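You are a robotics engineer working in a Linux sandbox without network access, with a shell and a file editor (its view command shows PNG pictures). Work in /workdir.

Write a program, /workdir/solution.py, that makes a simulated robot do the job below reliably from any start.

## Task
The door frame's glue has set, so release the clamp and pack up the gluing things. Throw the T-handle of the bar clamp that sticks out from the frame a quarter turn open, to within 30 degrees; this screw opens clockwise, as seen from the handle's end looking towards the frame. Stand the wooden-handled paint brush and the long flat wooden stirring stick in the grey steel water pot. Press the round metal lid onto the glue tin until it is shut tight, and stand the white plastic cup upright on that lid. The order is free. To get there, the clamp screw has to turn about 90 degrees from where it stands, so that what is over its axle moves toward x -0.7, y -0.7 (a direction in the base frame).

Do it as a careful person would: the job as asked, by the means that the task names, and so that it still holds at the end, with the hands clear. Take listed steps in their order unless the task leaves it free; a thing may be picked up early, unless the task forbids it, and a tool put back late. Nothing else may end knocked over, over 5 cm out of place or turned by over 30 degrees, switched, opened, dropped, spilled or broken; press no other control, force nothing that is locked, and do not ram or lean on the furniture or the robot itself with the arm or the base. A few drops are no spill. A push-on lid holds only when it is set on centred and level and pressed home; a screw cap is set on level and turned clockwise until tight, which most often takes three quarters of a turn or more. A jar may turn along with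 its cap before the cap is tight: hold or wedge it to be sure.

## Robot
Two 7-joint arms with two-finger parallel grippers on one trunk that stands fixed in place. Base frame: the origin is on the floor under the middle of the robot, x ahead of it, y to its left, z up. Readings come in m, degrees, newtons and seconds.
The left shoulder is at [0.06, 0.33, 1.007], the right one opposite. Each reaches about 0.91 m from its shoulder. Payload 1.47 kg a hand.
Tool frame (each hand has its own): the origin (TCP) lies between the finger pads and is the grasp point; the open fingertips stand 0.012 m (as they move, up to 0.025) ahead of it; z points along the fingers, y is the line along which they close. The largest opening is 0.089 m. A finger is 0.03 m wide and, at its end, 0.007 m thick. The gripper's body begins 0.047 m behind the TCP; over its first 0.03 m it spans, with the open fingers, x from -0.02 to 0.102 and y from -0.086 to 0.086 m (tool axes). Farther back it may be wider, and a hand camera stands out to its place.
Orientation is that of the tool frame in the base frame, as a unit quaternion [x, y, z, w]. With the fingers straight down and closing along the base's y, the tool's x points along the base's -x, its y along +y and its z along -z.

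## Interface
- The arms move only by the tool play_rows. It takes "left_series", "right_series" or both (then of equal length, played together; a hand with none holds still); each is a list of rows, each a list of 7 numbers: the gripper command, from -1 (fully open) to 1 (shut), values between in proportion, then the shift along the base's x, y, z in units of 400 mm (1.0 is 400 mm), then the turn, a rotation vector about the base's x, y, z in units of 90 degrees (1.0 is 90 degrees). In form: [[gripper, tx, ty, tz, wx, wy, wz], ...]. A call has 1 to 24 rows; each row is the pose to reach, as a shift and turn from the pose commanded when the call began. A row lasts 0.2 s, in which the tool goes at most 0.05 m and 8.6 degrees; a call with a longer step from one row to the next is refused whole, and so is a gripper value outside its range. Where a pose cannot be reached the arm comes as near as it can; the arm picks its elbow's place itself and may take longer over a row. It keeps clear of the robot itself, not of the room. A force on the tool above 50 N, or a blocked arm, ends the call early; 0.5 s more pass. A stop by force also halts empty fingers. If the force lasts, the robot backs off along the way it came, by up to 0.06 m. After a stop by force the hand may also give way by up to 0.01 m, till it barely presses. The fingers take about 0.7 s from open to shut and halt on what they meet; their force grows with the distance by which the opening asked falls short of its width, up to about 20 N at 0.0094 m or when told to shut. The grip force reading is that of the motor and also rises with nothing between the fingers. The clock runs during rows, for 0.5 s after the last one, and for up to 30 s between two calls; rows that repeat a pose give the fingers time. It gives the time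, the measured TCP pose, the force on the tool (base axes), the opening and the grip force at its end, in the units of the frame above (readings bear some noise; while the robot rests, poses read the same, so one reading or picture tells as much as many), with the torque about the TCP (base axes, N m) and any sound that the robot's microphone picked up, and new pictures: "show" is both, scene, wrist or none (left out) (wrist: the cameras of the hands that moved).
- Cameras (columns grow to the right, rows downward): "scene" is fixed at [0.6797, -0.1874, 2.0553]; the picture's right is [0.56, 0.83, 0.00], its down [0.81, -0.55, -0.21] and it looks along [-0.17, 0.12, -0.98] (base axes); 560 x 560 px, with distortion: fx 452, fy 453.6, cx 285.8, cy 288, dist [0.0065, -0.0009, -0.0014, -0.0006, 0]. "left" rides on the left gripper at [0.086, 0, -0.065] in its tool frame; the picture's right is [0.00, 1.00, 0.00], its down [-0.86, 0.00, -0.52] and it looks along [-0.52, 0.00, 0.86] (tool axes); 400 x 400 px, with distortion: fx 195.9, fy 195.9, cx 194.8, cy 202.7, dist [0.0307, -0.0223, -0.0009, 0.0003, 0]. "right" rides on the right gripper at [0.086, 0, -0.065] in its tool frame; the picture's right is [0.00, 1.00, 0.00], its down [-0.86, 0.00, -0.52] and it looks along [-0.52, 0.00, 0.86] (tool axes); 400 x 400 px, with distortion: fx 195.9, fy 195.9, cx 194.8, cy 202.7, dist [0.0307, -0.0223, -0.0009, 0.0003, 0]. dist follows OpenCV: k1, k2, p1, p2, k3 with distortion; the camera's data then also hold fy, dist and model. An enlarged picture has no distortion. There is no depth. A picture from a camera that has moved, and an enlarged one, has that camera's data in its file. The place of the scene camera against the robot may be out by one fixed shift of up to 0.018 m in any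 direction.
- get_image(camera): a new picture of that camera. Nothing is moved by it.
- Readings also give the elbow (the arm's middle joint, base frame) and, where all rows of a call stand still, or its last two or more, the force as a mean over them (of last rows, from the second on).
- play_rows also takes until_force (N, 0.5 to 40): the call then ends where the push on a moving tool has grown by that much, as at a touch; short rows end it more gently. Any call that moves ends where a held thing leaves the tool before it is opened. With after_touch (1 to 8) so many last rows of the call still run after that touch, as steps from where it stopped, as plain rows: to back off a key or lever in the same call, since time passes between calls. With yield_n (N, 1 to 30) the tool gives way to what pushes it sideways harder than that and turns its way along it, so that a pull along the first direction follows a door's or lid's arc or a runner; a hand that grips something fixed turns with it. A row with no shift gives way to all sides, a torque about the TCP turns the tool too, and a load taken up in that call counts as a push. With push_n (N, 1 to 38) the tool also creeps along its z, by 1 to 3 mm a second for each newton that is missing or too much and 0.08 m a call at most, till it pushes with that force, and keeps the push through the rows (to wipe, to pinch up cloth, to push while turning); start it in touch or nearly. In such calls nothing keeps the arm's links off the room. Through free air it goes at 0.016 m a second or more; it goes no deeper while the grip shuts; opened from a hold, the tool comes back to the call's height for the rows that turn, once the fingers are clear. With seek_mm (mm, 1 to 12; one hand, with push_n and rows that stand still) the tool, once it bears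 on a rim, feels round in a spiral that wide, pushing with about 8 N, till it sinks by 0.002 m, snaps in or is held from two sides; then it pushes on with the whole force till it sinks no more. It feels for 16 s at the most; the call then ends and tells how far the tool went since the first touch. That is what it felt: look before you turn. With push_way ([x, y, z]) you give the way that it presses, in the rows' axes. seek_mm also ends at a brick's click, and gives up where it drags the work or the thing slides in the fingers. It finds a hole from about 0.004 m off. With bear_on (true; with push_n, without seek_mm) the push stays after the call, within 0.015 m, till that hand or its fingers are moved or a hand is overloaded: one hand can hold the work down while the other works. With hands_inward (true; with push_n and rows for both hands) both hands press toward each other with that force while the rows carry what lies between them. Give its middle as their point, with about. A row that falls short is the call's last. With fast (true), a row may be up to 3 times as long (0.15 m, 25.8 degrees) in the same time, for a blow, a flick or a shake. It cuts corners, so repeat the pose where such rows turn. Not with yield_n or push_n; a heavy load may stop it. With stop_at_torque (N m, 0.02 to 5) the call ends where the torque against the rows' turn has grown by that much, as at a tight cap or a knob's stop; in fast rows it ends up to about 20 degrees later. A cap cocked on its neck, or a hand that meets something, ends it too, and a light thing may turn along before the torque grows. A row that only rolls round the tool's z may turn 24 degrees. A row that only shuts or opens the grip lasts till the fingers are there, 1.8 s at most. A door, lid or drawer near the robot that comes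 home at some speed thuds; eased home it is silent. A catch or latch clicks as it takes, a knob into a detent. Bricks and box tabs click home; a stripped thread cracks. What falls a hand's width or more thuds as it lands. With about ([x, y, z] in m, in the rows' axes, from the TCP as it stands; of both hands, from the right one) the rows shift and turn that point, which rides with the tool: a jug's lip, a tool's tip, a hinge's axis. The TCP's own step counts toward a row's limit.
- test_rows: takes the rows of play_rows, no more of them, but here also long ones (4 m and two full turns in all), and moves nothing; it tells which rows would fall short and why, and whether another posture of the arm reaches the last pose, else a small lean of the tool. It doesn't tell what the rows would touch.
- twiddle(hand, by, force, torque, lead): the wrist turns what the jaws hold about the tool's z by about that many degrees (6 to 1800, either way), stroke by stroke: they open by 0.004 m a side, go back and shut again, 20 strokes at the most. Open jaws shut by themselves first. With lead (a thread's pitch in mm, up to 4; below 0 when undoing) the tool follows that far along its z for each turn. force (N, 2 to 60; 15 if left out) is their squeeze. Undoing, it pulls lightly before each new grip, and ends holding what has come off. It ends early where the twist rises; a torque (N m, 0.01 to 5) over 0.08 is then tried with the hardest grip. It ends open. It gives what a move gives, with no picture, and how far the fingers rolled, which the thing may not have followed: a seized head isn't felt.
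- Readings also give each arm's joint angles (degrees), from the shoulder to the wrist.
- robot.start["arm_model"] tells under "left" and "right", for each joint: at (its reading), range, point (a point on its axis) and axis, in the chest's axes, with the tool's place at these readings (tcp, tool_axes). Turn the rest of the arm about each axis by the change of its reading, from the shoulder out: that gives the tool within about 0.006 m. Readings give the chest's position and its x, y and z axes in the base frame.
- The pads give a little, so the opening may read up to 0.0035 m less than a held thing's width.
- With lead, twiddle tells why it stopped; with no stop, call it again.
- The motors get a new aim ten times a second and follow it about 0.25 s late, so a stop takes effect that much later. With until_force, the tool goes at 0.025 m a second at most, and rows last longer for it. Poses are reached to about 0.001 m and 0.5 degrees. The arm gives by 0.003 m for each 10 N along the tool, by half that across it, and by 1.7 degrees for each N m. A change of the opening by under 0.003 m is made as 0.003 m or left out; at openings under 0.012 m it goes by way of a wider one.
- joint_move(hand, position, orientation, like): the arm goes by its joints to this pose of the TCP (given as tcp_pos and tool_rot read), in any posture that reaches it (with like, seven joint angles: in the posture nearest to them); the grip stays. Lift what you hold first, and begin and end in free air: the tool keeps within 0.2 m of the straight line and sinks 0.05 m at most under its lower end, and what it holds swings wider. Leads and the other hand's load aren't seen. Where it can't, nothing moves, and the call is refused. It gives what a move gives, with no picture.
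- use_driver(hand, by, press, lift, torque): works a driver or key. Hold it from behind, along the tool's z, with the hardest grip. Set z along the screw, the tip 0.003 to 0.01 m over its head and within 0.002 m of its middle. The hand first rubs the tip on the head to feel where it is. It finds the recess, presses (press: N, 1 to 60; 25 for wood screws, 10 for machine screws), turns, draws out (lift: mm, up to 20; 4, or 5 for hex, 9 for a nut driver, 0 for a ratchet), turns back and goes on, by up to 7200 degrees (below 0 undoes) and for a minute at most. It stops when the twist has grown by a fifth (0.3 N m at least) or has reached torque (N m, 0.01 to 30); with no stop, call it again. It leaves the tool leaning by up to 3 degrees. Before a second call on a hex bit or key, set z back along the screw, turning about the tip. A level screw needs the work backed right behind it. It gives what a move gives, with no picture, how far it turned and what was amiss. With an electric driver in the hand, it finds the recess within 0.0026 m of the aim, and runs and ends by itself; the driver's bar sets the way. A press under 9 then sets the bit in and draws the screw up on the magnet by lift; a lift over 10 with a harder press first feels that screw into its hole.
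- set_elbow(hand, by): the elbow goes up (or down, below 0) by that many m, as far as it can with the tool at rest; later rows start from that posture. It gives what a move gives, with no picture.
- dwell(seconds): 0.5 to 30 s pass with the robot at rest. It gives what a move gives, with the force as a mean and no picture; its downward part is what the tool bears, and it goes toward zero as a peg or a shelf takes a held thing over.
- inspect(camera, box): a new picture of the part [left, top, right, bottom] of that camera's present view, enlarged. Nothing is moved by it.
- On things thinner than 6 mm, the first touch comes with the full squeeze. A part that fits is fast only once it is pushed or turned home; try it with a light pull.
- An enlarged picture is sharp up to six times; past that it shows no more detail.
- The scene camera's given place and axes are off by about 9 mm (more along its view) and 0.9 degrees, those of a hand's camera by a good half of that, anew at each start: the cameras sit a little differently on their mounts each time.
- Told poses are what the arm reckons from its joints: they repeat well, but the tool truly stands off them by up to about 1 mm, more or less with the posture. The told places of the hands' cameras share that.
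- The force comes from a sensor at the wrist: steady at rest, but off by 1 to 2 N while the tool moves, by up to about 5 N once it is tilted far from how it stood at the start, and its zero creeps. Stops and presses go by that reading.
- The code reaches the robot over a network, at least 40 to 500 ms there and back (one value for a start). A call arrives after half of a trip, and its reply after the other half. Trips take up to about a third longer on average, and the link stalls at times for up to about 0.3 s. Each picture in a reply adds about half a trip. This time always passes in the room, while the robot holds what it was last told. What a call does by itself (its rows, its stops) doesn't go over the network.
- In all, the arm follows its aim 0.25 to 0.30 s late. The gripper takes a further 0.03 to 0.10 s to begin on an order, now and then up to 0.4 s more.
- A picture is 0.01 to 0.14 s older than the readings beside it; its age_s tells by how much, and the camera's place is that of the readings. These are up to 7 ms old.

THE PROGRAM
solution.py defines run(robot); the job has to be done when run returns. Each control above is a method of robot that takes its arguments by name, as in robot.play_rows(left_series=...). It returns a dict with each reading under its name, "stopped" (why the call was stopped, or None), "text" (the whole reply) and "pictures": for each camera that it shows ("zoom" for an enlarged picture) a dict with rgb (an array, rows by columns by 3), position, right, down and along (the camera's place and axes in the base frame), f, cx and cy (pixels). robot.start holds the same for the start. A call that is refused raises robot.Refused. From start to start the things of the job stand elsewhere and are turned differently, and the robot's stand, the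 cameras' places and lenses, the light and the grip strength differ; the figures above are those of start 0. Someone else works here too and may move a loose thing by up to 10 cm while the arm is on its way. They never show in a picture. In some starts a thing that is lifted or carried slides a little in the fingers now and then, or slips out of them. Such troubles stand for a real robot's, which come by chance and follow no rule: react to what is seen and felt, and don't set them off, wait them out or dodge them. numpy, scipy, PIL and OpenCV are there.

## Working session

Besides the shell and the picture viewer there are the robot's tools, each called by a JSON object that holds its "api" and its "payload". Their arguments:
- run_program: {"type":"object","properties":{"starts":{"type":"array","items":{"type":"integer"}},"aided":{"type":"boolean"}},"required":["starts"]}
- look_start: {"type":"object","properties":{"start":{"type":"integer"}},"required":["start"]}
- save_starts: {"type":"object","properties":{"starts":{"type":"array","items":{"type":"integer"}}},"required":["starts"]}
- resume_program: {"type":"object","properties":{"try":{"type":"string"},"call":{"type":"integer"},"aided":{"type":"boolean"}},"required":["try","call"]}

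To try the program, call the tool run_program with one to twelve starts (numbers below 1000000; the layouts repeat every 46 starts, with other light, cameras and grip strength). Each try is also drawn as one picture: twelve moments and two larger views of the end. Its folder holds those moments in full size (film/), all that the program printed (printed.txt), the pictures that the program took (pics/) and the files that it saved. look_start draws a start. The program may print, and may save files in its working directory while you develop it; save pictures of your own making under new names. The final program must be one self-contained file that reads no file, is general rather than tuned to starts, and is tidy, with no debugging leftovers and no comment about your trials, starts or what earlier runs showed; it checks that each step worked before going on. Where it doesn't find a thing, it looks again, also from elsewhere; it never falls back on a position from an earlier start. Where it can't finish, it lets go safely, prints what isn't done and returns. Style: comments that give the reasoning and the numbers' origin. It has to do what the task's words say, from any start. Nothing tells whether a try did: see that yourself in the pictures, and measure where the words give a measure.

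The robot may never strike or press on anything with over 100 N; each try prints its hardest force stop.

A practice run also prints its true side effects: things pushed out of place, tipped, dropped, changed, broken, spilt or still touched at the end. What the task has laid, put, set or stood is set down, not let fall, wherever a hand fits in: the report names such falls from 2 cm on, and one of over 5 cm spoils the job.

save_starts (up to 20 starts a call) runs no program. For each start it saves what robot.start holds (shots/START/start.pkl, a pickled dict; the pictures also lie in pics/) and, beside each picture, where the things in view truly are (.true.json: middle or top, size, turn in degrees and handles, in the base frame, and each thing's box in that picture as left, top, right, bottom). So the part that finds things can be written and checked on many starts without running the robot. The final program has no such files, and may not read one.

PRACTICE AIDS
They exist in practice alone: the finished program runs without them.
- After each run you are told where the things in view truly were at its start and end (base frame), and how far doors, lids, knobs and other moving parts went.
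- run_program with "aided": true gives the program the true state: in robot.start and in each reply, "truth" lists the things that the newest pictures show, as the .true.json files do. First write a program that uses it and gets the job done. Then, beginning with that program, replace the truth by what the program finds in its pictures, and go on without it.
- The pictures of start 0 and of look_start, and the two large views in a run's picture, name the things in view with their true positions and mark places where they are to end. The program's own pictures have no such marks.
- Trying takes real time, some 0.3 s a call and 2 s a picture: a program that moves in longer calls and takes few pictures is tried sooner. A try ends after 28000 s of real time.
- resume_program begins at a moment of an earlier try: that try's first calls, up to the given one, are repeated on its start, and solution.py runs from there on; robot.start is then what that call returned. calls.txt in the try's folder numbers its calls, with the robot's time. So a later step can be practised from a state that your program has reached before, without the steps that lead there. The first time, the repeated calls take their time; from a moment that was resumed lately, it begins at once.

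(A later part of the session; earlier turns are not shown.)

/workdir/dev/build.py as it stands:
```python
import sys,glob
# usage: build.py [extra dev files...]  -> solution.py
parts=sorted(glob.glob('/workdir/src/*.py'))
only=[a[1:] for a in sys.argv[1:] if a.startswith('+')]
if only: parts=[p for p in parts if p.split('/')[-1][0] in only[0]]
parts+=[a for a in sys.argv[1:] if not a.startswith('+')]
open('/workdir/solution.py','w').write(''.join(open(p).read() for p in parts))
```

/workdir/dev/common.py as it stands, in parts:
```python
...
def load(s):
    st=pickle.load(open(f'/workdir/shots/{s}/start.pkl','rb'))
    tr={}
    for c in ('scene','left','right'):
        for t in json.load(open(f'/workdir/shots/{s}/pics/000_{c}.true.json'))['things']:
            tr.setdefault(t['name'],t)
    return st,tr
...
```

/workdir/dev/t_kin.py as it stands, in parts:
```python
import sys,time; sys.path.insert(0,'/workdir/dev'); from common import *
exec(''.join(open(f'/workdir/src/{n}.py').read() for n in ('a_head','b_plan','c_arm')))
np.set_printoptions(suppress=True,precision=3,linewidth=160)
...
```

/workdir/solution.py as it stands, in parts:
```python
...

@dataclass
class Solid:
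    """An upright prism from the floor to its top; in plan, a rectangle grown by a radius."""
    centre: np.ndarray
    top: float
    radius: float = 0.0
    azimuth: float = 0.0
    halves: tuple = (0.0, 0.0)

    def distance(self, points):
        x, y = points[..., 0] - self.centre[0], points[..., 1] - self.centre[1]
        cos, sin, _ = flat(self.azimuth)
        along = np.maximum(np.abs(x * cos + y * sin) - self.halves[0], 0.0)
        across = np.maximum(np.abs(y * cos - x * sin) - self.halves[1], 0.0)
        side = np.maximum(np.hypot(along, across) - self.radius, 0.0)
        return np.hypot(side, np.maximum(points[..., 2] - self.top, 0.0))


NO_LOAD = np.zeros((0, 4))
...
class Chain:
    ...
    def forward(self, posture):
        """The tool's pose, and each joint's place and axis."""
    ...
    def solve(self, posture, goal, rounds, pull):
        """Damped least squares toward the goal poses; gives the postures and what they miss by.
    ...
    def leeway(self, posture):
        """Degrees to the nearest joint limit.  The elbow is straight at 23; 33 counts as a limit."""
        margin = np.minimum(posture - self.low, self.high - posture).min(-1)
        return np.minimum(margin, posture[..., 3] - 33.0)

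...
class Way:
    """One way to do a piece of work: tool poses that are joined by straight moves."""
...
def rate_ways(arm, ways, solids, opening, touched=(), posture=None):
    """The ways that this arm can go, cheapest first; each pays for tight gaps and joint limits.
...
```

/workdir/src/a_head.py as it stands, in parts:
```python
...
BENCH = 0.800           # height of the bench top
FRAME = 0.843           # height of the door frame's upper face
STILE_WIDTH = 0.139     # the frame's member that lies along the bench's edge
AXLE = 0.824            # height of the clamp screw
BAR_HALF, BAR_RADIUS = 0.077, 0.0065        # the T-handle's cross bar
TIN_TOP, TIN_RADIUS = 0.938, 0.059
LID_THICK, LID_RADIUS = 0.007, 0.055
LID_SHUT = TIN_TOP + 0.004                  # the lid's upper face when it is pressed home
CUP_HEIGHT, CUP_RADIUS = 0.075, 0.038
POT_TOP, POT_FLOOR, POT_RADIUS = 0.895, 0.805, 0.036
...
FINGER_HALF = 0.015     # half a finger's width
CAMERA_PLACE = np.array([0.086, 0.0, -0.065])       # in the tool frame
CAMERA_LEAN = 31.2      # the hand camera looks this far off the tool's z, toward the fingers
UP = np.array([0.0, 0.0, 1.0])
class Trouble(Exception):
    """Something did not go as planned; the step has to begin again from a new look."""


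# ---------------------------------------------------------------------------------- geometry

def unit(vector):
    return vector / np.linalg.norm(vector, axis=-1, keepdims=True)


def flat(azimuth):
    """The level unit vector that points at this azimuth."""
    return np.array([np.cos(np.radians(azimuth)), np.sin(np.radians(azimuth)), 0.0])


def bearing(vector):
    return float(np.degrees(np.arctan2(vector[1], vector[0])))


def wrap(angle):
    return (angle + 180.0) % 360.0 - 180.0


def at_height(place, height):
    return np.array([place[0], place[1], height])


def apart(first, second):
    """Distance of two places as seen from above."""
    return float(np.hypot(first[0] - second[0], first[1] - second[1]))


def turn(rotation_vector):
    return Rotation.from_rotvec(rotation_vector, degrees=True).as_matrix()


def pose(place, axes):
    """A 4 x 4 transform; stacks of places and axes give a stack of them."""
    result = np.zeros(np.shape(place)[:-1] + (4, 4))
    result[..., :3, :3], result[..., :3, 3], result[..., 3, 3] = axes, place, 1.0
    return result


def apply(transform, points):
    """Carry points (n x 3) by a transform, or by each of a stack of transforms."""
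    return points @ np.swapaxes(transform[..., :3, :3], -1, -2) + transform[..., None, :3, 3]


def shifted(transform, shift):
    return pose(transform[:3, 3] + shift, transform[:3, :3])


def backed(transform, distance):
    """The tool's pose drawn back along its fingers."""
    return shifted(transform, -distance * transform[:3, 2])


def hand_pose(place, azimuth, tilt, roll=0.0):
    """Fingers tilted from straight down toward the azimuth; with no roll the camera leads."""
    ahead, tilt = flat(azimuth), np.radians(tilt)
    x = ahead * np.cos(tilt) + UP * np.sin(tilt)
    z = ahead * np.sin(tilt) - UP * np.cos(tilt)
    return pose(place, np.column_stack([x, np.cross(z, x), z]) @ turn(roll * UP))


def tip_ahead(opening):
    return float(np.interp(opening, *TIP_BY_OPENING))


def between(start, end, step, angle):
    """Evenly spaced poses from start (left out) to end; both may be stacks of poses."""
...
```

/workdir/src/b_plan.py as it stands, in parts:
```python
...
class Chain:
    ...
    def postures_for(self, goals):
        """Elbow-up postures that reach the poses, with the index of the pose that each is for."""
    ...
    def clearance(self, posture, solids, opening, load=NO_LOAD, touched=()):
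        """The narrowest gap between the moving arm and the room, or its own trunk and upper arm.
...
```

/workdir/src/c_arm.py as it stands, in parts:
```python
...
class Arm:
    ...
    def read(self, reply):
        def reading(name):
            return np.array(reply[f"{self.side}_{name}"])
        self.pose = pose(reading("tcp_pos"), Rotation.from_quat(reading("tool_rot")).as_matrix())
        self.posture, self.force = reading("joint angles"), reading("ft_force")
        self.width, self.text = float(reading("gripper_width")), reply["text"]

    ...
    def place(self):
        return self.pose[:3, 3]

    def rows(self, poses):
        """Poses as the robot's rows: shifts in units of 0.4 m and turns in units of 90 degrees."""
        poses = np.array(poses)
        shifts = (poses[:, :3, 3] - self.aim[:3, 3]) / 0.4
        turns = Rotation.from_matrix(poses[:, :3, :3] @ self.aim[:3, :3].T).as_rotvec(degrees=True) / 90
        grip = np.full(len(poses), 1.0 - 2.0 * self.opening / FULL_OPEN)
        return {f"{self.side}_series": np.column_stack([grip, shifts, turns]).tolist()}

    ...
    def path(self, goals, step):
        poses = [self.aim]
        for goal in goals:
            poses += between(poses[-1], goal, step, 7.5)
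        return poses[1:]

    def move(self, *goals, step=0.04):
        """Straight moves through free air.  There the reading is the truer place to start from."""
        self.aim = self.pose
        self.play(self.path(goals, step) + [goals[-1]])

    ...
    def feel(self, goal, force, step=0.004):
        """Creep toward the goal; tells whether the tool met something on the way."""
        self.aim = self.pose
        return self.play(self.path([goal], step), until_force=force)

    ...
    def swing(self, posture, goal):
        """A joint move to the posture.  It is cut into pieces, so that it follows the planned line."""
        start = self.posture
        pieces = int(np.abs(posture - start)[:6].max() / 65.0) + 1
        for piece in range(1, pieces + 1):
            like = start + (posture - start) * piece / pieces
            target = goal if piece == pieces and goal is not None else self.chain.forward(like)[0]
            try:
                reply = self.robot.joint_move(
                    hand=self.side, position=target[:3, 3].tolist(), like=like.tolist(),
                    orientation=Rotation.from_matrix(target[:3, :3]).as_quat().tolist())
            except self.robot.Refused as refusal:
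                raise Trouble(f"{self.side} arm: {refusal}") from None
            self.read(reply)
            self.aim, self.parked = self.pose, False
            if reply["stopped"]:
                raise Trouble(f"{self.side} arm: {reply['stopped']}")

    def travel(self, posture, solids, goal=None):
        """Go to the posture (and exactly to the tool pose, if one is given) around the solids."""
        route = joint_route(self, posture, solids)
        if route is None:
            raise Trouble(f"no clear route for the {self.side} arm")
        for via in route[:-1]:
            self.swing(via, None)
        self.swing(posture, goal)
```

View /workdir/viz/a.png

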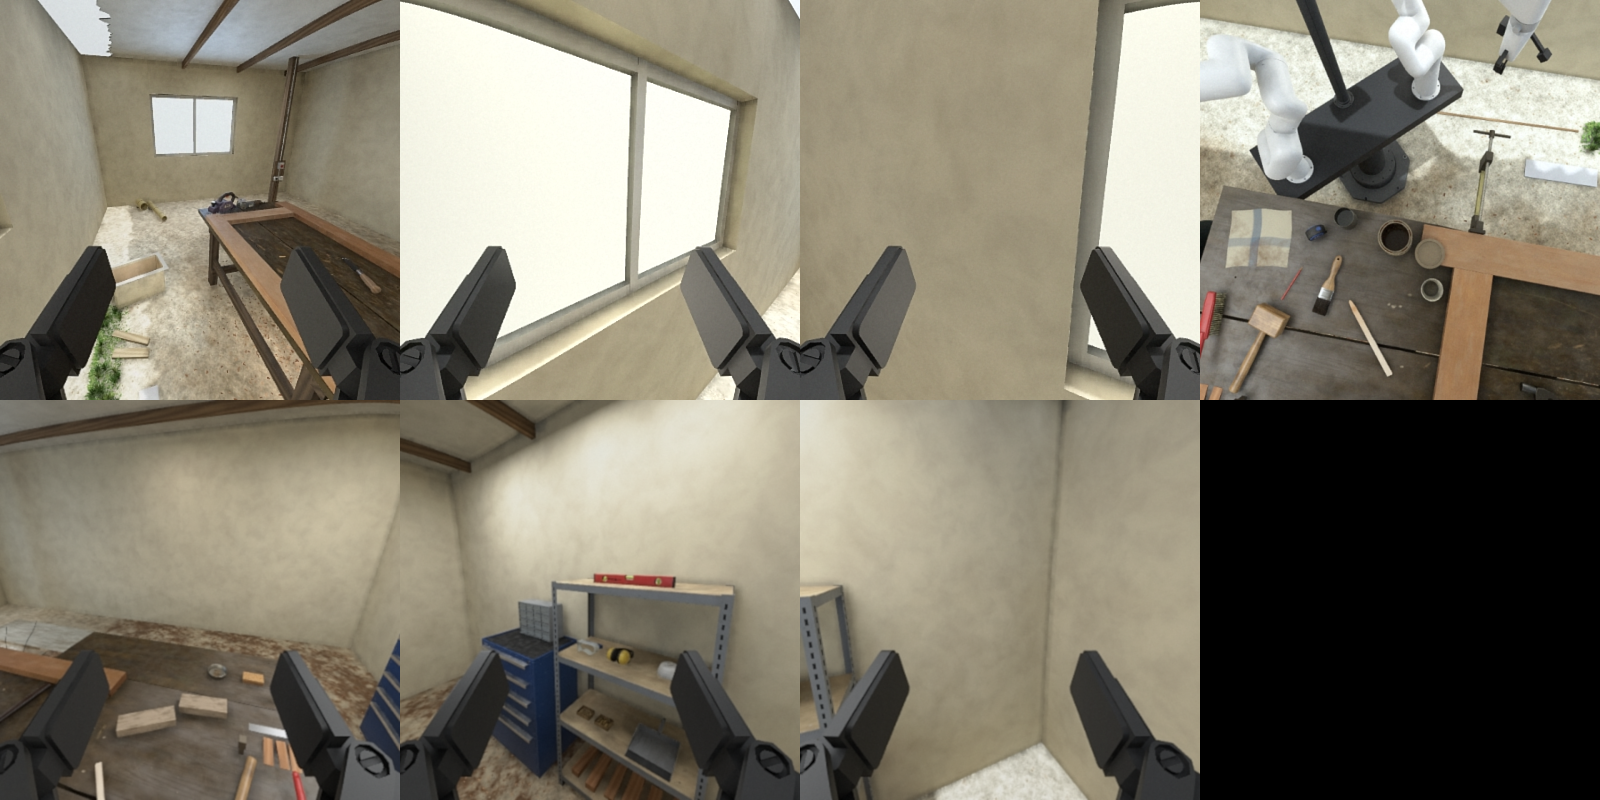

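```bash
cd /workdir; python3 -c "
import sys; sys.path.insert(0,'dev')
from common import *
st,tr=load(0); c=st['pictures']['scene']
lid=np.array(tr['tin lid']['centre']); u=np.array([1,1,0])/2**.5; v=np.array([-1,1,0])/2**.5
for px in ((420,60),(560,80),(170,25)):
    d=np.array(c['along'])+np.array(c['right'])*(px[0]-c['cx'])/c['f']+np.array(c['down'])*(px[1]-c['cy'])/c['f']
    p=np.array(c['position'])-d*c['position'][2]/d[2]; print(p,(p-lid)@u,(p-lid)@v)
for s in range(46):
    st,tr=load(s); lid=np.array(tr['tin lid']['centre']); ax=np.array(tr['clamp screw']['axis']) if 'clamp screw' in tr else None
    v=-ax/np.linalg.norm(ax); print(s,round((np.array([0.06,0.33,0])-lid)@v,2),end='; ')
"
```

```text
[-0.29116668  1.31630546  0.        ] 0.3147606468724289 1.6669845402778618
[0.20738372 1.84047485 0.        ] 1.0379327517357118 1.6850998965816284
[-1.20416907  0.35011986  0.        ] -1.0140259196064403 1.6293783314714279
0 0.72; 1 0.77; 2 0.91; 3 0.91; 4 0.72; 5 0.77; 6 0.72; 7 0.72; 8 0.72; 9 0.77; 10 0.86; 11 0.77; 12 0.72; 13 0.91; 14 0.72; 15 0.82; 16 0.77; 17 0.72; 18 0.86; 19 0.72; 20 0.72; 21 0.72; 22 0.77; 23 0.77; 24 0.72; 25 0.91; 26 0.72; 27 0.77; 28 0.72; 29 0.72; 30 0.72; 31 0.72; 32 0.72; 33 0.72; 34 0.91; 35 0.72; 36 0.72; 37 0.72; 38 0.72; 39 0.72; 40 0.72; 41 0.72; 42 0.77; 43 0.72; 44 0.72; 45 0.72; 
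```

```bash
cd /workdir
python3 - <<'EOF'
s=open('/workdir/src/c_arm.py').read()
s=s.replace('''    def move(self, *goals, step=0.04):''','''    def can_go(self, goals):
        """The robot's own word on whether it reaches these poses, one after the other."""
        self.aim = self.pose
        return not goals or "fall short" not in self.robot.test_rows(**self.rows(goals))["text"]

    def move(self, *goals, step=0.04):''')
open('/workdir/src/c_arm.py','w').write(s)
EOF
cat > src/e_job.py <<'EOF'


# ------------------------------------------------------------------------------------ the job

PARK = np.array([-110.0, -35.0, 0.0, 115.0, 0.0, 100.0, 0.0])    # folded high, out to its own side
AZIMUTHS = range(0, 360, 20)
DRAG_OPENING = 0.02     # two fingertips side by side keep what they drag from spinning
OVERHANG = 0.030        # of the lid over the frame's edge: a good bite, its middle still 25 mm in
CUP_GRIP = 0.071        # 5 mm under the rim's width: the thin cup gives and is held with about 5 N


@dataclass
class Rod:
    """The brush or the stick.  Its own frame: x toward the end that goes down, z out of its face."""
    half_length: float
    half_width: float
    thickness: float
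    grips: dict         # where it may be held (along x from its middle): its width there
    either_end: bool    # whether it may stand on either end


RODS = {"brush": Rod(0.111, 0.026, 0.017, {-0.06: 0.028, -0.035: 0.022}, False),
        "stick": Rod(0.151, 0.0105, 0.008, {-0.08: 0.02, -0.05: 0.02}, True)}


def fingertips_at(point, azimuth, tilt, opening):
    """The tool's pose at which the fingertips just touch a level face at this point."""
    tool = hand_pose(point, azimuth, tilt)
    corner = (FINGER_HALF - 0.001) * abs(np.sin(np.radians(tilt)))      # the tips' edges are bevelled
    return shifted(backed(tool, tip_ahead(opening)), corner * UP)


def rod_balls(rod, held):
    """Balls that cover a rod, in the tool frame; held is the rod's pose in that frame."""
    radius = max(rod.thickness / 2, 0.008)
    side = max(rod.half_width - radius, 0.0)
    points = [[x, y * side * (x > 0), 0.0] for y in (-1, 1)
              for x in np.linspace(radius - rod.half_length, rod.half_length - radius, 9)]
    return np.column_stack([apply(held, np.unique(points, axis=0)), np.full(len(np.unique(points, axis=0)), radius)])


class Job:
    def __init__(self, robot):
        self.robot = robot
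        self.arms = [Arm(robot, "right"), Arm(robot, "left")]
        self.eyes = Eyes(robot)
        self.things = self.eyes.things
        self.done = set()
        self.carrying = None        # the arm, and the way by which it picked up what it holds
        self.pot_side = None        # azimuth from the pot to the hand that stood the first rod in it

    # -------------------------------------------------------------------- the room and planning

    def solids(self, arm, without=()):
        """What this arm has to keep clear of, while the other one is parked."""
        other = self.arms[1 - self.arms.index(arm)]
        middle = (other.chain.shoulder + other.place) / 2
        solids = {"plate": Solid(np.array([0.01, 0.0]), 0.745, halves=(0.14, 0.42)),
                  "mast": Solid(np.array([-0.05, 0.0]), 2.0, 0.05),
                  "other arm": Solid(other.chain.shoulder, 1.4, 0.16)}
        if other.parked:
            solids["other hand"] = Solid(middle, 1.5, 0.25)
        if "frame" not in self.things:      # nothing seen yet: stay over all that a bench may hold
            return {**solids, "bench": Solid(np.zeros(2), 1.0, halves=(2.0, 2.0))}
        frame = self.things["frame"]        # the stile's outer corner, and the way that it runs

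        def block(along, outward, top):
            centre = frame.place + np.mean(along) * frame.along + np.mean(outward) * frame.across
            return Solid(centre, top, 0.0, frame.azimuth, (np.ptp(along) / 2, np.ptp(outward) / 2))
        solids.update(bench=block((-1.0, 2.0), (-1.5, 0.012), BENCH),
                      stile=block((0.0, 2.0), (-STILE_WIDTH, 0.0), FRAME),
                      rail=block((0.12, 0.27), (-1.0, -STILE_WIDTH), FRAME),
                      clamp=block((0.18, 0.23), (0.0, 0.35), 0.86),
                      wall=block((-2.0, 2.0), (1.5, 2.0), 2.5), shelf=block((-2.0, -1.2), (-2.0, 2.0), 2.5))
        solids.update({f"clutter {count}": solid for count, solid in enumerate(self.eyes.clutter)})
        for name, thing in self.things.items():
            if name == "handle":
                solids[name] = Solid(thing.place, AXLE + 0.012 + BAR_HALF * (name in self.done), 0.012,
                                     thing.azimuth, (0.01, BAR_HALF * (name not in self.done)))
            elif name in RODS and name in self.done:        # it leans somewhere over the pot
                solids[name] = Solid(thing.place, POT_FLOOR + 2 * RODS[name].half_length, 0.035, thing.azimuth,
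                                     (0.02, 0.0) if name == "brush" else (0.09, 0.06))
            elif name in RODS:
                solids[name] = Solid(thing.place, BENCH + RODS[name].thickness, 0.0, thing.azimuth,
                                     (RODS[name].half_length, RODS[name].half_width))
            elif name != "frame":
                radius = {"tin": TIN_RADIUS, "lid": LID_RADIUS, "cup": CUP_RADIUS, "pot": POT_RADIUS}[name]
                solids[name] = Solid(thing.place, thing.place[2], radius)
        return {name: solid for name, solid in solids.items() if name not in without}

    def park(self, arm):
        if not arm.parked:
            arm.travel(PARK, self.solids(arm))
            arm.parked = True

    def rate(self, ways, opening, touched=(), without=(), arm=None):
        """The ways that can be gone, best first.  Calling in the other arm costs a little."""
        rated = []
        for each in [arm] if arm else self.arms:
            extra = 0.0 if each is self.arms[0] else 1.5
            rated += [replace(way, cost=way.cost + extra)
                      for way in rate_ways(each, ways, self.solids(each, without), opening, touched)]
        return sorted(rated, key=lambda way: way.cost)

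    def begin(self, ways, opening, touched=(), without=(), arm=None):
        """Take an arm to the first pose of the best way that the robot agrees to, and return it."""
        refusal = "no way within reach"
        for way in self.rate(ways, opening, touched, without, arm)[:6]:
            arm = way.arm
            self.park(self.arms[1 - self.arms.index(arm)])
            if opening != arm.opening:
                arm.grip(opening)
            try:
                arm.travel(way.posture, self.solids(arm, without if self.carrying else ()), way.poses[0])
            except NoRoute as trouble:
                refusal = str(trouble)
                continue
            if arm.can_go(way.poses[1:]):
                return way
        raise NoRoute(refusal)

    def approach(self, name, make_way, choices, opening, touched=(), without=(), looks=2):
        """Bring a hand to a thing, looking at it anew from each of the way's first poses.

        make_way(thing, *choice) lays a way out.  It is laid out again after each look; if the
        thing is no longer about where the plan had it, the planning begins again.
        """
        for _ in range(4):
            planned = self.things[name]
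            ways = [replace(make_way(planned, *choice), note=choice) for choice in choices(planned)]
            way = self.begin(ways, opening, touched, without)
            for stage in range(looks):
                if stage:
                    way.arm.move(way.poses[stage])
                thing = self.eyes.look(way.arm, name)
                if apart(thing.place, planned.place) > 0.02 or abs(wrap(thing.azimuth - planned.azimuth)) > 8:
                    way.arm.move(way.poses[0])
                    break
                way = replace(way, poses=make_way(thing, *way.note).poses)
            else:
                way.arm.move(way.poses[looks - 1])
                return way
        raise Trouble(f"the {name} does not stay in one place")

    def view(self, target, distance, azimuths=AZIMUTHS, arm=None):
        """Put a hand's camera over the target, looking down as steeply as it can; returns the arm."""
        ways = []
        for azimuth, lean in product(azimuths, (-30, -15, 0, 15, 30)):
            sight = hand_pose(target, azimuth, lean)[:3, 2]
            axes = hand_pose(target, azimuth, lean + CAMERA_LEAN)[:3, :3]
            ways.append(Way([pose(target - distance * sight - axes @ CAMERA_PLACE, axes)], (lean / 20) ** 2))
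        return self.begin(ways, FULL_OPEN if arm is None or not self.carrying else arm.opening, arm=arm).arm

    def survey(self):
        for arm in self.arms:
            self.park(arm)
        self.eyes.survey()

    def land(self, arm, goal, slack, force=2.0):
        """Lower the hand till it touches, which should be at the goal; returns how much higher it was."""
        if arm.place[2] > goal[2, 3] + slack + 0.006:
            arm.move(shifted(goal, (slack + 0.004) * UP), step=0.02)
        if not arm.feel(shifted(goal, -slack * UP), force):
            raise Trouble("the hand met nothing where it should have touched")
        high = arm.place[2] - goal[2, 3]
        if high > slack:
            raise Trouble("the hand touched something too early")
        return high

    def drag(self, name, grip_and_goal, depth):
        """Slide a flat thing under the fingertips; grip_and_goal(thing) gives their two places on it."""
        def make_way(thing, azimuth, tilt):
            start, end = (fingertips_at(point, azimuth, tilt, DRAG_OPENING) for point in grip_and_goal(thing))
            return Way([shifted(backed(start, 0.09), 0.02 * UP), shifted(start, 0.03 * UP), start, end,
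                        shifted(end, 0.03 * UP), backed(shifted(end, 0.03 * UP), 0.07)], (tilt / 25) ** 2)
        way = self.approach(name, make_way, lambda thing: product(AZIMUTHS, (0, 15, 30, 45, 55)), DRAG_OPENING,
                            touched=(name, "bench", "stile", "rail") + ("tin",) * (name == "lid"))
        arm, (start, end) = way.arm, way.poses[2:4]
        sink = (self.land(arm, start, 0.005) - depth) * UP
        arm.push(shifted(start, sink), shifted(end, sink), step=0.006)
        arm.move(*way.poses[4:])
        thing = self.things[name]
        self.things[name] = replace(thing, place=thing.place + end[:3, 3] - start[:3, 3])
        self.eyes.look(arm, name)
        return arm

    # -------------------------------------------------------------------------------- the clamp

    def open_clamp(self):
        """Turn the T-handle with shut fingers: one end is pushed down, then the other one over.

        The handle's azimuth points along the screw to the frame, so opening is a positive turn
        about it: the end on its left rises.  The camera is kept on the right, where it stays clear.
        """
        def pressing(handle, angle):        # the fingertips' edge on the falling end, 66 mm out
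            cos, sin = np.cos(np.radians(angle)), np.sin(np.radians(angle))
            point = (handle.place - (0.066 * cos + BAR_RADIUS * sin + 0.011) * handle.across
                     + (BAR_RADIUS * cos - 0.066 * sin) * UP)
            return fingertips_at(point, handle.azimuth - 90, 0, 0.0)

        def shoving(handle, angle):         # the fingers' side on the last 14 mm of the rising end
            cos, sin = np.cos(np.radians(angle)), np.sin(np.radians(angle))
            point = (handle.place + (BAR_HALF * cos + BAR_RADIUS * sin + FINGER_HALF) * handle.across
                     + (BAR_HALF * sin - 0.014) * UP)
            return fingertips_at(point, handle.azimuth - 90, 0, 0.0)

        def make_way(handle):
            top, low, behind = pressing(handle, 0), pressing(handle, 50), shoving(handle, 30)
            beside = shifted(low, 0.01 * UP - 0.02 * handle.across)
            return Way([shifted(top, 0.13 * UP), shifted(top, 0.09 * UP), top, low, beside,
                        shifted(beside, 0.15 * UP), shifted(behind, 0.08 * UP), behind, shoving(handle, 90)])

        way = self.approach("handle", make_way, lambda thing: [()], 0.004, without=("handle",))
        arm, handle = way.arm, self.things["handle"]
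        outlook = shifted(way.poses[0], 0.04 * UP - 0.1 * handle.along)     # sees the bar from the front
        for _ in range(3):
            arm.move(outlook)
            angle = self.eyes.bar_angle(arm)
            if abs(angle - 90) < 15:
                return
            if not -15 < angle < 90:
                raise Trouble(f"the clamp's handle stands at {angle:.0f} degrees")
            if angle < 40:
                arm.move(way.poses[1], shifted(pressing(handle, angle), 0.03 * UP))
                self.land(arm, pressing(handle, angle), 0.015)
                arm.push(*(pressing(handle, each) for each in np.linspace(angle, 50, 6)[1:]))
                arm.move(*way.poses[4:6])
                angle = 50
            first = shoving(handle, angle - 20)
            first = shifted(first, 0.015 * handle.across)
            arm.move(shifted(first, (way.poses[5][2, 3] - first[2, 3]) * UP), first)
            arm.push(*(shoving(handle, each) for each in np.linspace(angle, 92, 6)))
            arm.move(shifted(arm.pose, 0.02 * handle.across), shifted(arm.pose, 0.02 * handle.across + 0.06 * UP))
        raise Trouble("the clamp's handle does not turn")

    # ---------------------------------------------------------------------------------- the lid

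    def lid_edge(self):
        """How far the lid lies out over the edge that it can be slid to, and that edge's own offset."""
        frame, lid = self.things["frame"], self.things["lid"]
        edge = 0.0 if lid.place[2] > FRAME else 0.012       # the bench reaches a little past the stile
        return (lid.place - frame.place) @ frame.across + LID_RADIUS - edge

    def slide_lid_out(self):
        """The lid is too wide for the jaws and too flat to lift: slide it out over the frame's edge."""
        frame = self.things["frame"]

        def grip_and_goal(lid):
            along = (lid.place - frame.place) @ frame.along
            wanted = np.clip(along, 0.05, 0.085) if lid.place[2] > FRAME else min(along, -0.09)
            out = (lid.place - frame.place) @ frame.across - (self.things["lid"].place - frame.place) @ frame.across
            shift = (OVERHANG - self.lid_edge() - out) * frame.across + (wanted - along) * frame.along
            # Pressed a little behind its middle it cannot tip over the edge; it creeps back by 8 %.
            grip = lid.place - 0.008 * frame.across
            return grip, grip + 1.08 * shift

        for _ in range(4):
            if abs(self.lid_edge() - OVERHANG) < 0.006:
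                return
            self.drag("lid", grip_and_goal, 0.0012)
        raise Trouble("the lid does not slide to the edge")

    def carry_lid(self):
        """Pinch the overhanging part with level fingers and lay the lid on the tin's rim."""
        frame, lid, tin = (self.things[name] for name in ("frame", "lid", "tin"))
        inside = LID_RADIUS - self.lid_edge()       # from the lid's middle to the edge under it
        ways = []
        for skew, roll, swing in product((0, -10, 10, -20, 20, -30, 30), (90, -90), range(-120, 121, 20)):
            azimuth = frame.azimuth - 90 + skew
            # The lower finger stops 3 mm short of the frame's side, and later 4 mm outside the tin.
            reach = (inside + 0.003 + FINGER_HALF * abs(np.sin(np.radians(skew)))) / np.cos(np.radians(skew))
            pinch = hand_pose(lid.place - LID_THICK / 2 * UP, azimuth, 90, roll)
            pinch = backed(pinch, reach + tip_ahead(0.024))
            laid = hand_pose(tin.place + LID_THICK / 2 * UP, azimuth + swing, 90, roll)
            laid = backed(laid, TIN_RADIUS + 0.004 + tip_ahead(0.018))
            over = shifted(laid, 0.03 * UP)
            ways.append(Way([shifted(backed(pinch, 0.05), 0.11 * UP), backed(pinch, 0.05), pinch,
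                             shifted(pinch, (over[2, 3] - pinch[2, 3]) * UP), over, laid, backed(laid, 0.045),
                             shifted(backed(laid, 0.045), 0.08 * UP)],
                            (skew / 20) ** 2 + abs(swing) / 90, note=reach))
        way = self.begin(ways, 0.024, touched=("stile", "bench", "tin"), without=("lid",))
        arm, pinch, laid = way.arm, way.poses[2], way.poses[5]
        arm.move(way.poses[1], backed(pinch, 0.035))
        if arm.feel(pinch, 3.0):
            if apart(arm.place, pinch[:3, 3]) > 0.006:
                raise Trouble("the fingers ran into something beside the lid")
            arm.move(backed(arm.pose, 0.002))
        arm.grip(0.0)
        if not 0.004 < arm.width < 0.012:
            raise Trouble("the fingers missed the lid")
        self.carrying = arm, Way([way.poses[3], arm.pose, way.poses[1]], note=0.024, posture=arm.posture)
        arm.move(shifted(arm.pose, 0.015 * UP), step=0.01)
        arm.move(*way.poses[3:5], step=0.025)
        self.land(arm, laid, 0.008, 1.5)
        arm.grip(0.018)
        self.carrying = None
        middle = backed(arm.pose, -way.note - tip_ahead(0.024))[:3, 3]
        self.things["lid"] = Thing(at_height(middle, TIN_TOP + LID_THICK))
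        arm.move(backed(arm.pose, 0.045), step=0.01)
        arm.move(way.poses[7])

    def seat_lid(self):
        """Slide the lid over the rim till its plug drops into the opening, which centres it."""
        tin = self.things["tin"]

        def grip_and_goal(lid):
            # Pressed behind its middle it stays level.  Once it has dropped in, the fingers slip on.
            toward = unit(at_height(tin.place - lid.place, 0.0))
            grip = lid.place - 0.01 * toward
            return grip, grip + toward * (1.08 * apart(tin.place, lid.place) + 0.003)

        for _ in range(5):
            arm = self.drag("lid", grip_and_goal, 0.0015)
            if apart(self.things["lid"].place, tin.place) < 0.0025:
                return arm
        raise Trouble("the lid does not drop into the tin's opening")

    def press_lid(self):
        """Press the middle of the lid harder and harder, till it snaps home."""
        def make_way(lid, azimuth):
            touch = fingertips_at(at_height(lid.place, LID_SHUT + 0.001), azimuth, 0, DRAG_OPENING)
            return Way([shifted(touch, 0.09 * UP), shifted(touch, 0.03 * UP), touch, shifted(touch, -0.005 * UP)])
        way = self.approach("lid", make_way, lambda thing: product(AZIMUTHS), DRAG_OPENING, touched=("lid", "tin"))
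        arm = way.arm
        rest = arm.force
        before = self.land(arm, way.poses[2], 0.005)
        snapped = False
        for _ in range(24):
            push = arm.force - rest
            if snapped or push[2] > 45.0:
                break
            # The arm gives sideways as it presses; going with that force keeps the tin from tipping.
            arm.push(shifted(arm.aim, 0.0003 * at_height(push, 0.0) - 0.0025 * UP))
            snapped = "snap" in arm.text or "click" in arm.text
            print("press", arm.force - rest, (arm.place - way.poses[2][:3, 3]) * 1000, snapped)
        arm.push(shifted(way.poses[2], 0.006 * UP))
        after = self.land(arm, way.poses[2], 0.005)
        print("before/after", before, after)
        arm.move(way.poses[0])
        if not snapped:
            raise Trouble("the lid did not snap home")
        self.things["lid"] = replace(self.things["lid"], place=at_height(self.things["lid"].place, LID_SHUT))

    def shut_tin(self):
        if self.things["lid"].place[2] < TIN_TOP:
            self.slide_lid_out()
            self.carry_lid()
        if apart(self.things["lid"].place, self.things["tin"].place) > 0.0025:
            self.seat_lid()
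        self.press_lid()

    # ---------------------------------------------------------------------------------- the cup

    def stack_cup(self):
        """Take the cup just under its rim, lightly, and set it down on the middle of the lid."""
        def make_way(cup, azimuth, tilt, swing):
            grasp = hand_pose(cup.place - 0.006 * UP, azimuth, tilt)
            placed = hand_pose(self.things["lid"].place + (CUP_HEIGHT - 0.006) * UP, azimuth + swing, tilt)
            over, lifted = shifted(placed, 0.025 * UP), shifted(grasp, 0.03 * UP)
            # A stretched arm cannot lift straight up, so a far cup comes nearer as it rises.
            share = max(apart(cup.place, placed[:3, 3]) - 0.2, 0.0) / apart(cup.place, placed[:3, 3])
            high = shifted(grasp, at_height(share * (placed - grasp)[:3, 3], over[2, 3] - grasp[2, 3]))
            return Way([backed(grasp, 0.13), backed(grasp, 0.07), grasp, lifted, high, over, placed,
                        backed(placed, 0.08), shifted(backed(placed, 0.1), 0.03 * UP)],
                       ((tilt - 35) / 20) ** 2 + abs(swing) / 120)
        way = self.approach("cup", make_way,
                            lambda cup: product(AZIMUTHS, (20, 35, 45, 55, 62), range(-120, 121, 30)),
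                            FULL_OPEN, touched=("cup",))
        arm, placed = way.arm, way.poses[6]
        if arm.feel(way.poses[2], 2.5):
            raise Trouble("a finger met the cup's rim")
        arm.grip(CUP_GRIP)
        if not CUP_GRIP + 0.002 < arm.width < 0.08:
            raise Trouble("the fingers missed the cup")
        self.carrying = arm, Way([way.poses[3], way.poses[2], way.poses[1]], note=FULL_OPEN, posture=arm.posture)
        arm.move(*way.poses[3:6], step=0.025)
        self.land(arm, placed, 0.012, 1.5)
        arm.grip(FULL_OPEN)
        self.carrying = None
        self.things["cup"] = Thing(self.things["lid"].place + CUP_HEIGHT * UP)
        arm.move(backed(arm.pose, 0.08), step=0.02)
        if apart(self.eyes.look(arm, "cup").place, self.things["lid"].place) > 0.02:
            raise Trouble("the cup is not on the middle of the lid")
        arm.move(way.poses[8])

    # -------------------------------------------------------------------------- brush and stick

    def grasp_for(self, name, thing, end, grip, pitch, facing):
        """The tool's pose to take a lying rod at, and the rod's own frame.

        The fingers lean toward the end that goes down by pitch, so that the hand is above the
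        bench when the rod is upright.  facing says whether the camera is on that end's side.
        """
        rod, azimuth = RODS[name], thing.azimuth + 180.0 * (end < 0)
        frame = pose(at_height(thing.place, BENCH + rod.thickness / 2), turn(azimuth * UP))
        # The fingers' lowest edge lies behind the place where they cover the rod best.
        point = at_height(thing.place, BENCH) + (grip + 0.005 * np.sin(np.radians(pitch))) * flat(azimuth)
        return fingertips_at(point, azimuth + 180.0 * (facing < 0), facing * pitch, rod.grips[grip]), frame

    def ways_into_pot(self, name, held):
        """Ways to stand the held rod in the pot, with the hand on any side of it.

        The first rod is leant away from the hand, which leaves a gap on the hand's side for the
        second one.
        """
        rod, pot, ways = RODS[name], self.things["pot"], []
        sides = AZIMUTHS if self.pot_side is None else self.pot_side + np.arange(-30, 31, 15)
        for side in sides:
            toward = flat(side)
            foot = pot.place if self.pot_side is None else pot.place + 0.019 * flat(self.pot_side)

            def tool_at(height, lean, aside=0.0):
                axes = turn(-lean * np.cross(UP, toward)) @ np.column_stack([-UP, np.cross(toward, -UP), toward])
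                middle = at_height(foot, height) + aside * toward - rod.half_length * axes[:, 0]
                return pose(middle, axes) @ np.linalg.inv(held)
            leant = tool_at(POT_FLOOR + 0.002, 6.0)
            away = shifted(backed(leant, 0.05), 0.02 * toward)
            ways.append(Way([tool_at(POT_TOP + 0.05, 0, 0.06), tool_at(POT_TOP + 0.02, 0), tool_at(POT_FLOOR, 0),
                             leant, away, shifted(away, 0.04 * toward + 0.03 * UP)],
                            0.0 if self.pot_side is None else abs(side - self.pot_side) / 40,
                            rod_balls(rod, held), side))
        return ways

    def pick_rod(self, name):
        """Pick the rod up in a grasp that can stand it in the pot; returns arm and pose in the hand."""
        rod, opening, arm = RODS[name], 0.05 if name == "brush" else 0.042, self.arms[0]
        styles = {}
        for style in product(rod.grips, (45, 30, 15, 0), (1,)):
            grasp, frame = self.grasp_for(name, self.things[name], 1, *style)
            best = self.rate(self.ways_into_pot(name, np.linalg.inv(grasp) @ frame), opening,
                             ("pot", "bench", "brush"), (name,), arm)
            if best:
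                styles[style] = best[0].cost + 0.7 * list(rod.grips).index(style[0]) + ((style[1] - 35) / 30) ** 2

        def make_way(thing, end, *style):
            grasp = self.grasp_for(name, thing, end, *style)[0]
            inward = unit(at_height(arm.chain.shoulder - thing.place, 0.0))
            hover = shifted(grasp, 0.11 * UP + 0.03 * inward)
            return Way([hover, shifted(grasp, 0.04 * UP), grasp, shifted(grasp, 0.04 * UP), hover], styles[style])

        def choices(thing):
            return [(end, *style) for end in ((1, -1) if rod.either_end else (1,)) for style in styles]

        if not styles:
            raise Trouble(f"no way to stand the {name} in the pot")
        for _ in range(3):
            ways = [make_way(self.things[name], *choice) for choice in choices(self.things[name])]
            best = self.rate(ways, opening, (name, "bench"), arm=arm)
            if best and best[0].cost < min(styles.values()) + 4.0:
                break
            self.draw_nearer(name)
        way = self.approach(name, make_way, choices, opening, touched=(name, "bench"))
        print(name, "grasp", way.note, round(way.cost, 2))
        grasp, frame = self.grasp_for(name, self.things[name], *way.note)
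        self.land(arm, way.poses[2], 0.005)
        arm.move(shifted(arm.pose, 0.002 * UP))
        arm.grip(0.0)
        if abs(arm.width - rod.grips[way.note[1]]) > 0.007:
            raise Trouble(f"the fingers missed the {name}")
        held = np.linalg.inv(arm.pose) @ frame
        self.carrying = arm, Way([way.poses[3], arm.pose, way.poses[0]], note=opening, posture=arm.posture)
        arm.load = rod_balls(rod, held)
        arm.move(*way.poses[3:], step=0.02)
        return arm, held

    def draw_nearer(self, name):
        """Drag a rod that lies too far out, or too close to other things, to a better place."""
        rod, arm, thing = RODS[name], self.arms[0], self.things[name]
        solids = self.solids(arm, (name, "bench"))
        line = at_height(thing.place, BENCH) + np.linspace(-1, 1, 9)[:, None] * rod.half_length * thing.along
        best, best_shift = np.inf, None
        for azimuth, length in product(AZIMUTHS, (0.04, 0.08, 0.12, 0.16)):
            swept = line + np.linspace(0, length, 6)[1:, None, None] * flat(azimuth)
            gaps = np.min([solid.distance(swept).min(1) for solid in solids.values()], 0) - rod.half_width
            cost = apart(thing.place + length * flat(azimuth), arm.chain.shoulder) - min(gaps[-1], 0.06)
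            if gaps.min() > 0.012 and cost < best:
                best, best_shift = cost, length * flat(azimuth)
        if best_shift is None:
            raise Trouble(f"the {name} lies out of reach")
        print("drag", name, best_shift)
        self.drag(name, lambda now: (now.place, now.place + best_shift), 0.002)

    def stand_in_pot(self, name):
        arm, held = self.pick_rod(name)
        held = self.eyes.in_hand(arm, name, held)
        way = self.begin(self.ways_into_pot(name, held), arm.opening, ("pot", "bench", "brush"), (name,), arm)
        print(name, "side", way.note, round(way.cost, 2))
        held = self.eyes.in_hand(arm, name, held)
        way = replace(way, poses=next(each for each in self.ways_into_pot(name, held) if each.note == way.note).poses)
        arm.move(way.poses[1], step=0.02)
        arm.feel(shifted(way.poses[2], -0.008 * UP), 1.5)
        high = arm.place[2] - way.poses[2][2, 3]
        print("high", high)
        if high > 0.02:
            raise Trouble(f"the {name} does not go down into the pot")
        arm.feel(shifted(way.poses[3], high * UP), 1.5)
        arm.grip(0.045)
        self.carrying, arm.load = None, NO_LOAD
        arm.move(*way.poses[4:], step=0.02)
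        self.pot_side = way.note if self.pot_side is None else self.pot_side
        self.things[name] = Thing(self.things["pot"].place - 0.02 * flat(way.note), way.note)

    # ------------------------------------------------------------------------- all of the steps

    def work(self):
        self.survey()
        steps = {"handle": self.open_clamp, "lid": self.shut_tin, "cup": self.stack_cup,
                 "brush": lambda: self.stand_in_pot("brush"), "stick": lambda: self.stand_in_pot("stick")}
        for name, step in steps.items():
            step()
            self.done.add(name)
            print("done", name)
        self.survey()


def run(robot):
    Job(robot).work()
EOF
python3 - <<'EOF'
s=open('/workdir/src/a_head.py').read()
s=s.replace('''    """Something did not go as planned; the step has to begin again from a new look."""
''','''    """Something did not go as planned; the step has to begin again from a new look."""


class NoRoute(Trouble):
    """The arm cannot get there.  Nothing has touched anything."""
''')
s+='''

@dataclass
class Thing:
    """Where a thing was last seen: the middle of its upper face, and the way that it points."""
    place: np.ndarray
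    azimuth: float = 0.0

    @property
    def along(self):
        return flat(self.azimuth)

    @property
    def across(self):
        """The level direction to its left."""
        return flat(self.azimuth + 90.0)
'''
open('/workdir/src/a_head.py','w').write(s)
s=open('/workdir/src/c_arm.py').read()
s=s.replace('raise Trouble(f"{self.side} arm: {refusal}")','raise NoRoute(f"{self.side} arm: {refusal}")').replace('raise Trouble(f"no clear route','raise NoRoute(f"no clear route')
open('/workdir/src/c_arm.py','w').write(s)
EOF
cat > dev/eyes_truth.py <<'EOF'

import pickle
np.set_printoptions(suppress=True,precision=4,linewidth=170)
NAMES={'paint brush':'brush','stirring stick':'stick','brush water pot':'pot','glue tin':'tin','tin lid':'lid','glue cup':'cup','clamp screw':'handle'}
def thing_from(t):
    n=NAMES.get(t['name'])
    if n=='handle':
        ax=unit(np.array(t['axis'],float)); return Thing(np.array(t['pivot'])-0.043*ax,bearing(ax))
    return Thing(at_height(t['centre'],t['foot_top_z'][1]),t['yaw'] if n in('brush','stick') else 0.0)
class Eyes:
    def __init__(s,robot):
        s.robot=robot; s.things={}; s.clutter=[]; s.n=0; s.raw={}
    def shot(s,cam,tag,arm=None):
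        r=s.robot.get_image(camera=cam); s.n+=1
        for t in r['truth']: s.raw[t['name']]=t
        if r['pictures']: pickle.dump(dict(pic=r['pictures'][cam],truth=r['truth'],all=dict(s.raw),cam=cam,tag=tag,tool=None if arm is None else arm.pose,width=None if arm is None else arm.width),open('L%03d_%s_%s.pkl'%(s.n,cam,tag),'wb'))
        return {t['name']:t for t in r['truth']}
    def survey(s):
        tr=s.shot('scene','survey')
        for k,t in tr.items():
            if k in NAMES: s.things[NAMES[k]]=thing_from(t)
            if k=='tape measure': s.clutter=[Solid(np.array(t['centre']),0.87,0.04)]
        if 'frame' not in s.things:
            h=s.things['handle']; s.things['frame']=Thing(at_height(h.place+0.418*h.along-0.203*h.across,FRAME),h.azimuth+90)
    def look(s,arm,name):
        tr=s.shot(arm.side,name,arm)
        t=[t for k,t in tr.items() if NAMES.get(k)==name]
        if not t:
            print('  NOT IN HAND VIEW',name); t=[t for k,t in s.shot('scene',name).items() if NAMES.get(k)==name]
        if not t: raise Trouble('cannot see '+name)
        old=s.things[name]; new=s.things[name]=thing_from(t[0])
        if apart(old.place,new.place)>0.0015 or abs(old.place[2]-new.place[2])>0.0015: print('  look',name,old.place,'->',new.place,new.azimuth,'tilt',t[0].get('tilt'))
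        return new
    def bar_angle(s,arm):
        a=s.shot(arm.side,'bar',arm)['clamp screw']['now']; print('  bar',a); return a
    def in_hand(s,arm,name,held):
        tr=s.shot(arm.side,'held_'+name,arm); s.shot('scene','held_'+name,arm)
        t=[t for k,t in tr.items() if NAMES.get(k)==name]
        if t:
            t=t[0]; print('  held',name,'expected',(arm.pose@held)[:3,3],'true',t['centre'],'tilt',t['tilt'],'yaw',t['yaw'],'z',t['foot_top_z'],'w',arm.width)
        return held
EOF
cat > dev/fake.py <<'EOF'
"""Kinematic stand-in for the robot: checks the planning on all layouts offline."""
import sys,time,io,contextlib; sys.path.insert(0,'/workdir/dev'); from common import load
exec(''.join(open(f'/workdir/src/{n}.py').read() for n in ('a_head','b_plan','c_arm','e_job'))+open('/workdir/dev/eyes_truth.py').read())
class Eyes(Eyes):
    def shot(s,cam,tag,arm=None): return s.robot.tr
    def survey(s):
        if not s.things: super().survey()
    def look(s,arm,name):
        if name=='lid' and s.things['lid'].place[2]>0.94 and apart(s.things['lid'].place,s.things['tin'].place)<0.01: s.things['lid']=Thing(at_height(s.things['tin'].place,0.943))
        return s.things[name]
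    def bar_angle(s,arm):
        s.k=getattr(s,'k',0)+1; return 0 if s.k==1 else 90
    def in_hand(s,arm,name,held): return held
class FArm(Arm):
    def play(s,poses,**kw):
        s.parked=False
        for T in poses:
            q,m=s.chain.solve(s.posture[None],T[None],3,0.02); s.posture=q[0]
            if m[0]>0.003 or s.chain.leeway(q[0])<0: raise Trouble('fake: short %.3f %s'%(m[0],q[0].round()))
        s.pose=s.aim=poses[-1]; s.text='snap'; return False
    def can_go(s,g): return True
    def grip(s,o):
        s.opening=o; s.width={0.0:s.robot.expect,CUP_GRIP:0.075}.get(o,o)
    def swing(s,q,goal):
        s.robot.swing+=np.abs(q-s.posture).max(); s.posture=q; s.pose=s.aim=s.chain.forward(q)[0] if goal is None else goal; s.parked=False
Arm=FArm
class FJob(Job):
    def land(s,arm,goal,slack,force=2):
        arm.move(goal); return 0.0
    def begin(s,ways,*a,**k):
        w=super().begin(ways,*a,**k)
        s.log.append('%s:%.1f%s'%(w.arm.side[0],w.cost,str(tuple(round(float(x),2) if abs(x)<1 else int(x) for x in np.atleast_1d(w.note))).replace(' ','') if w.note is not None else '')); return w
    def pick_rod(s,name):
        s.robot.expect=0.025 if name=='brush' else 0.02; s.log.append(name); return super().pick_rod(name)
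    def draw_nearer(s,name):
        s.log.append('DRAG'); return super().draw_nearer(name)
if __name__=='__main__':
  for s in [int(a) for a in sys.argv[1:]] or range(46):
    st,tr=load(s)
    class R: start=st; expect=0.007; swing=0
    R.tr=tr; j=FJob(R); j.log=[]; t=time.time()
    try:
        with contextlib.redirect_stdout(io.StringIO()): j.work()
        res='ok'
    except Trouble as e: res='FAIL '+str(e)
    print(s,res,'%.0fs'%(time.time()-t),int(R.swing),' '.join(j.log),flush=True)
EOF
python3 dev/fake.py 0 2 7 15
```

```text
0 ok 5s 1703 l:3.2() r:1.0(80,0.0) r:0.1(80,0.0) r:0.4(0.03,) r:0.3(160,0.0) r:0.0(160,) r:0.7(60,35,0.0) brush r:0.9(1,-0.06,30,1) r:0.5(120,) stick r:1.0(-1,-0.08,15,1) r:0.5(120,)
2 FAIL no way within reach 0s 292 
7 FAIL no way within reach 5s 1408 l:3.2() r:0.8(20,15) r:0.2(20,0.0) r:0.5(0.03,) r:0.3(140,0.0) r:0.0(140,) r:1.9(20,45,0.0) brush r:2.4(1,-0.04,15,1) r:0.6(260,) stick DRAG
15 ok 5s 1318 r:2.6() r:0.2(120,0.0) r:0.0(120,0.0) r:0.9(0.03,) r:0.3(120,0.0) r:0.1(120,) r:0.7(40,35,0.0) brush r:1.0(1,-0.06,45,1) r:0.4(0.0,) stick r:2.9(1,-0.05,45,1) r:0.6(0.0,)
```

```bash
cd /workdir; cat > dev/why.py <<'EOF'
import sys; sys.path.insert(0,'/workdir/dev')
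import fake; from fake import *
def why(job,ways,opening,touched=(),without=(),arm=None,top=4):
  for arm in ([arm] if arm else job.arms):
    solids=job.solids(arm,without); ch=arm.chain; paths=np.array([w.poses for w in ways])
    q,idx=ch.postures_for(paths[:,0]); print(arm.side,len(ways),'ways',len(q),'starts')
    res=[]
    if not len(q): continue
    path=[(0,paths[:,0])]
    for leg in range(1,paths.shape[1]): path+=[(leg,p) for p in between(paths[:,leg-1],paths[:,leg],0.03,12)]
    dead={}
    for k,(leg,g) in enumerate(path):
        new,miss=ch.solve(q,g[idx],3,0.02); h=np.abs(new-q).max(1); q=new; lw=ch.leeway(q); gap=ch.clearance(q,solids,opening,ways[0].load,touched)
        for i in range(len(q)):
            if i not in dead and (miss[i]>0.002 or lw[i]<5 or gap[i]<0.003 or h[i]>30):
                who=min(solids,key=lambda n:ch.clearance(q[i],{n:solids[n]},opening,ways[0].load,touched)) if gap[i]<0.003 else ''
                if who and ch.clearance(q[i],{},opening,ways[0].load)<0.003: who='self'
                dead[i]=(k,leg,ways[idx[i]].note,'miss %.3f lee %.0f gap %.3f %s haste %.0f'%(miss[i],lw[i],gap[i],who,h[i]),q[i].round())
    for v in sorted(dead.values(),key=lambda v:-v[0])[:top]: print('  ',v)
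class DJob(FJob):
    def begin(s,ways,*a,**k):
        try: return super().begin(ways,*a,**k)
        except Trouble as e:
            print(e); why(s,ways,*a,**k); raise
for s in [int(a) for a in sys.argv[1:]]:
    st,tr=load(s)
    class R: start=st; expect=0.007; swing=0
    R.tr=tr; j=DJob(R); j.log=[]
    try:
        import builtins
        fake.print=lambda *a,**k:None
        j.work()
    except Trouble as e: print(s,'FAIL',e,j.log)
EOF
python3 dev/why.py 2 7
```

```text
no way within reach
right 1 ways 2 starts
   (20, 6, (), 'miss 0.011 lee -3 gap 0.093  haste 15', array([  23.,   59.,   -1.,   30.,    1.,   91., -157.]))
   (20, 6, (), 'miss 0.011 lee -3 gap 0.093  haste 15', array([  24.,   59.,   -3.,   30.,    3.,   91., -158.]))
left 1 ways 1 starts
   (17, 6, (), 'miss 0.000 lee 4 gap 0.093  haste 18', array([  34.,   54.,   -0.,   37.,    0.,   89., -146.]))
2 FAIL no way within reach []
no way within reach
right 90 ways 33 starts
   (11, 3, (320, 55), 'miss 0.000 lee 49 gap -0.011 brush haste 6', array([  5.,  39., -14.,  98., -97.,  22., 126.]))
   (11, 3, (320, 55), 'miss 0.000 lee 48 gap -0.010 brush haste 6', array([  8.,  39., -17.,  98., -96.,  21., 127.]))
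   (8, 3, (340, 45), 'miss 0.000 lee 54 gap -0.005 brush haste 10', array([  7.,  52., -18.,  87.,   6.,  -0.,  14.]))
   (6, 3, (340, 45), 'miss 0.000 lee 33 gap 0.003 cup haste 16', array([  5.,  63., -20.,  66.,  11.,  10.,  13.]))
left 90 ways 0 starts
7 FAIL no way within reach ['l:3.2()', 'r:0.8(20,15)', 'r:0.2(20,0.0)', 'r:0.5(0.03,)', 'r:0.3(140,0.0)', 'r:0.0(140,)', 'r:1.9(20,45,0.0)', 'brush', 'r:2.4(1,-0.04,15,1)', 'r:0.6(260,)', 'stick', 'DRAG']
```

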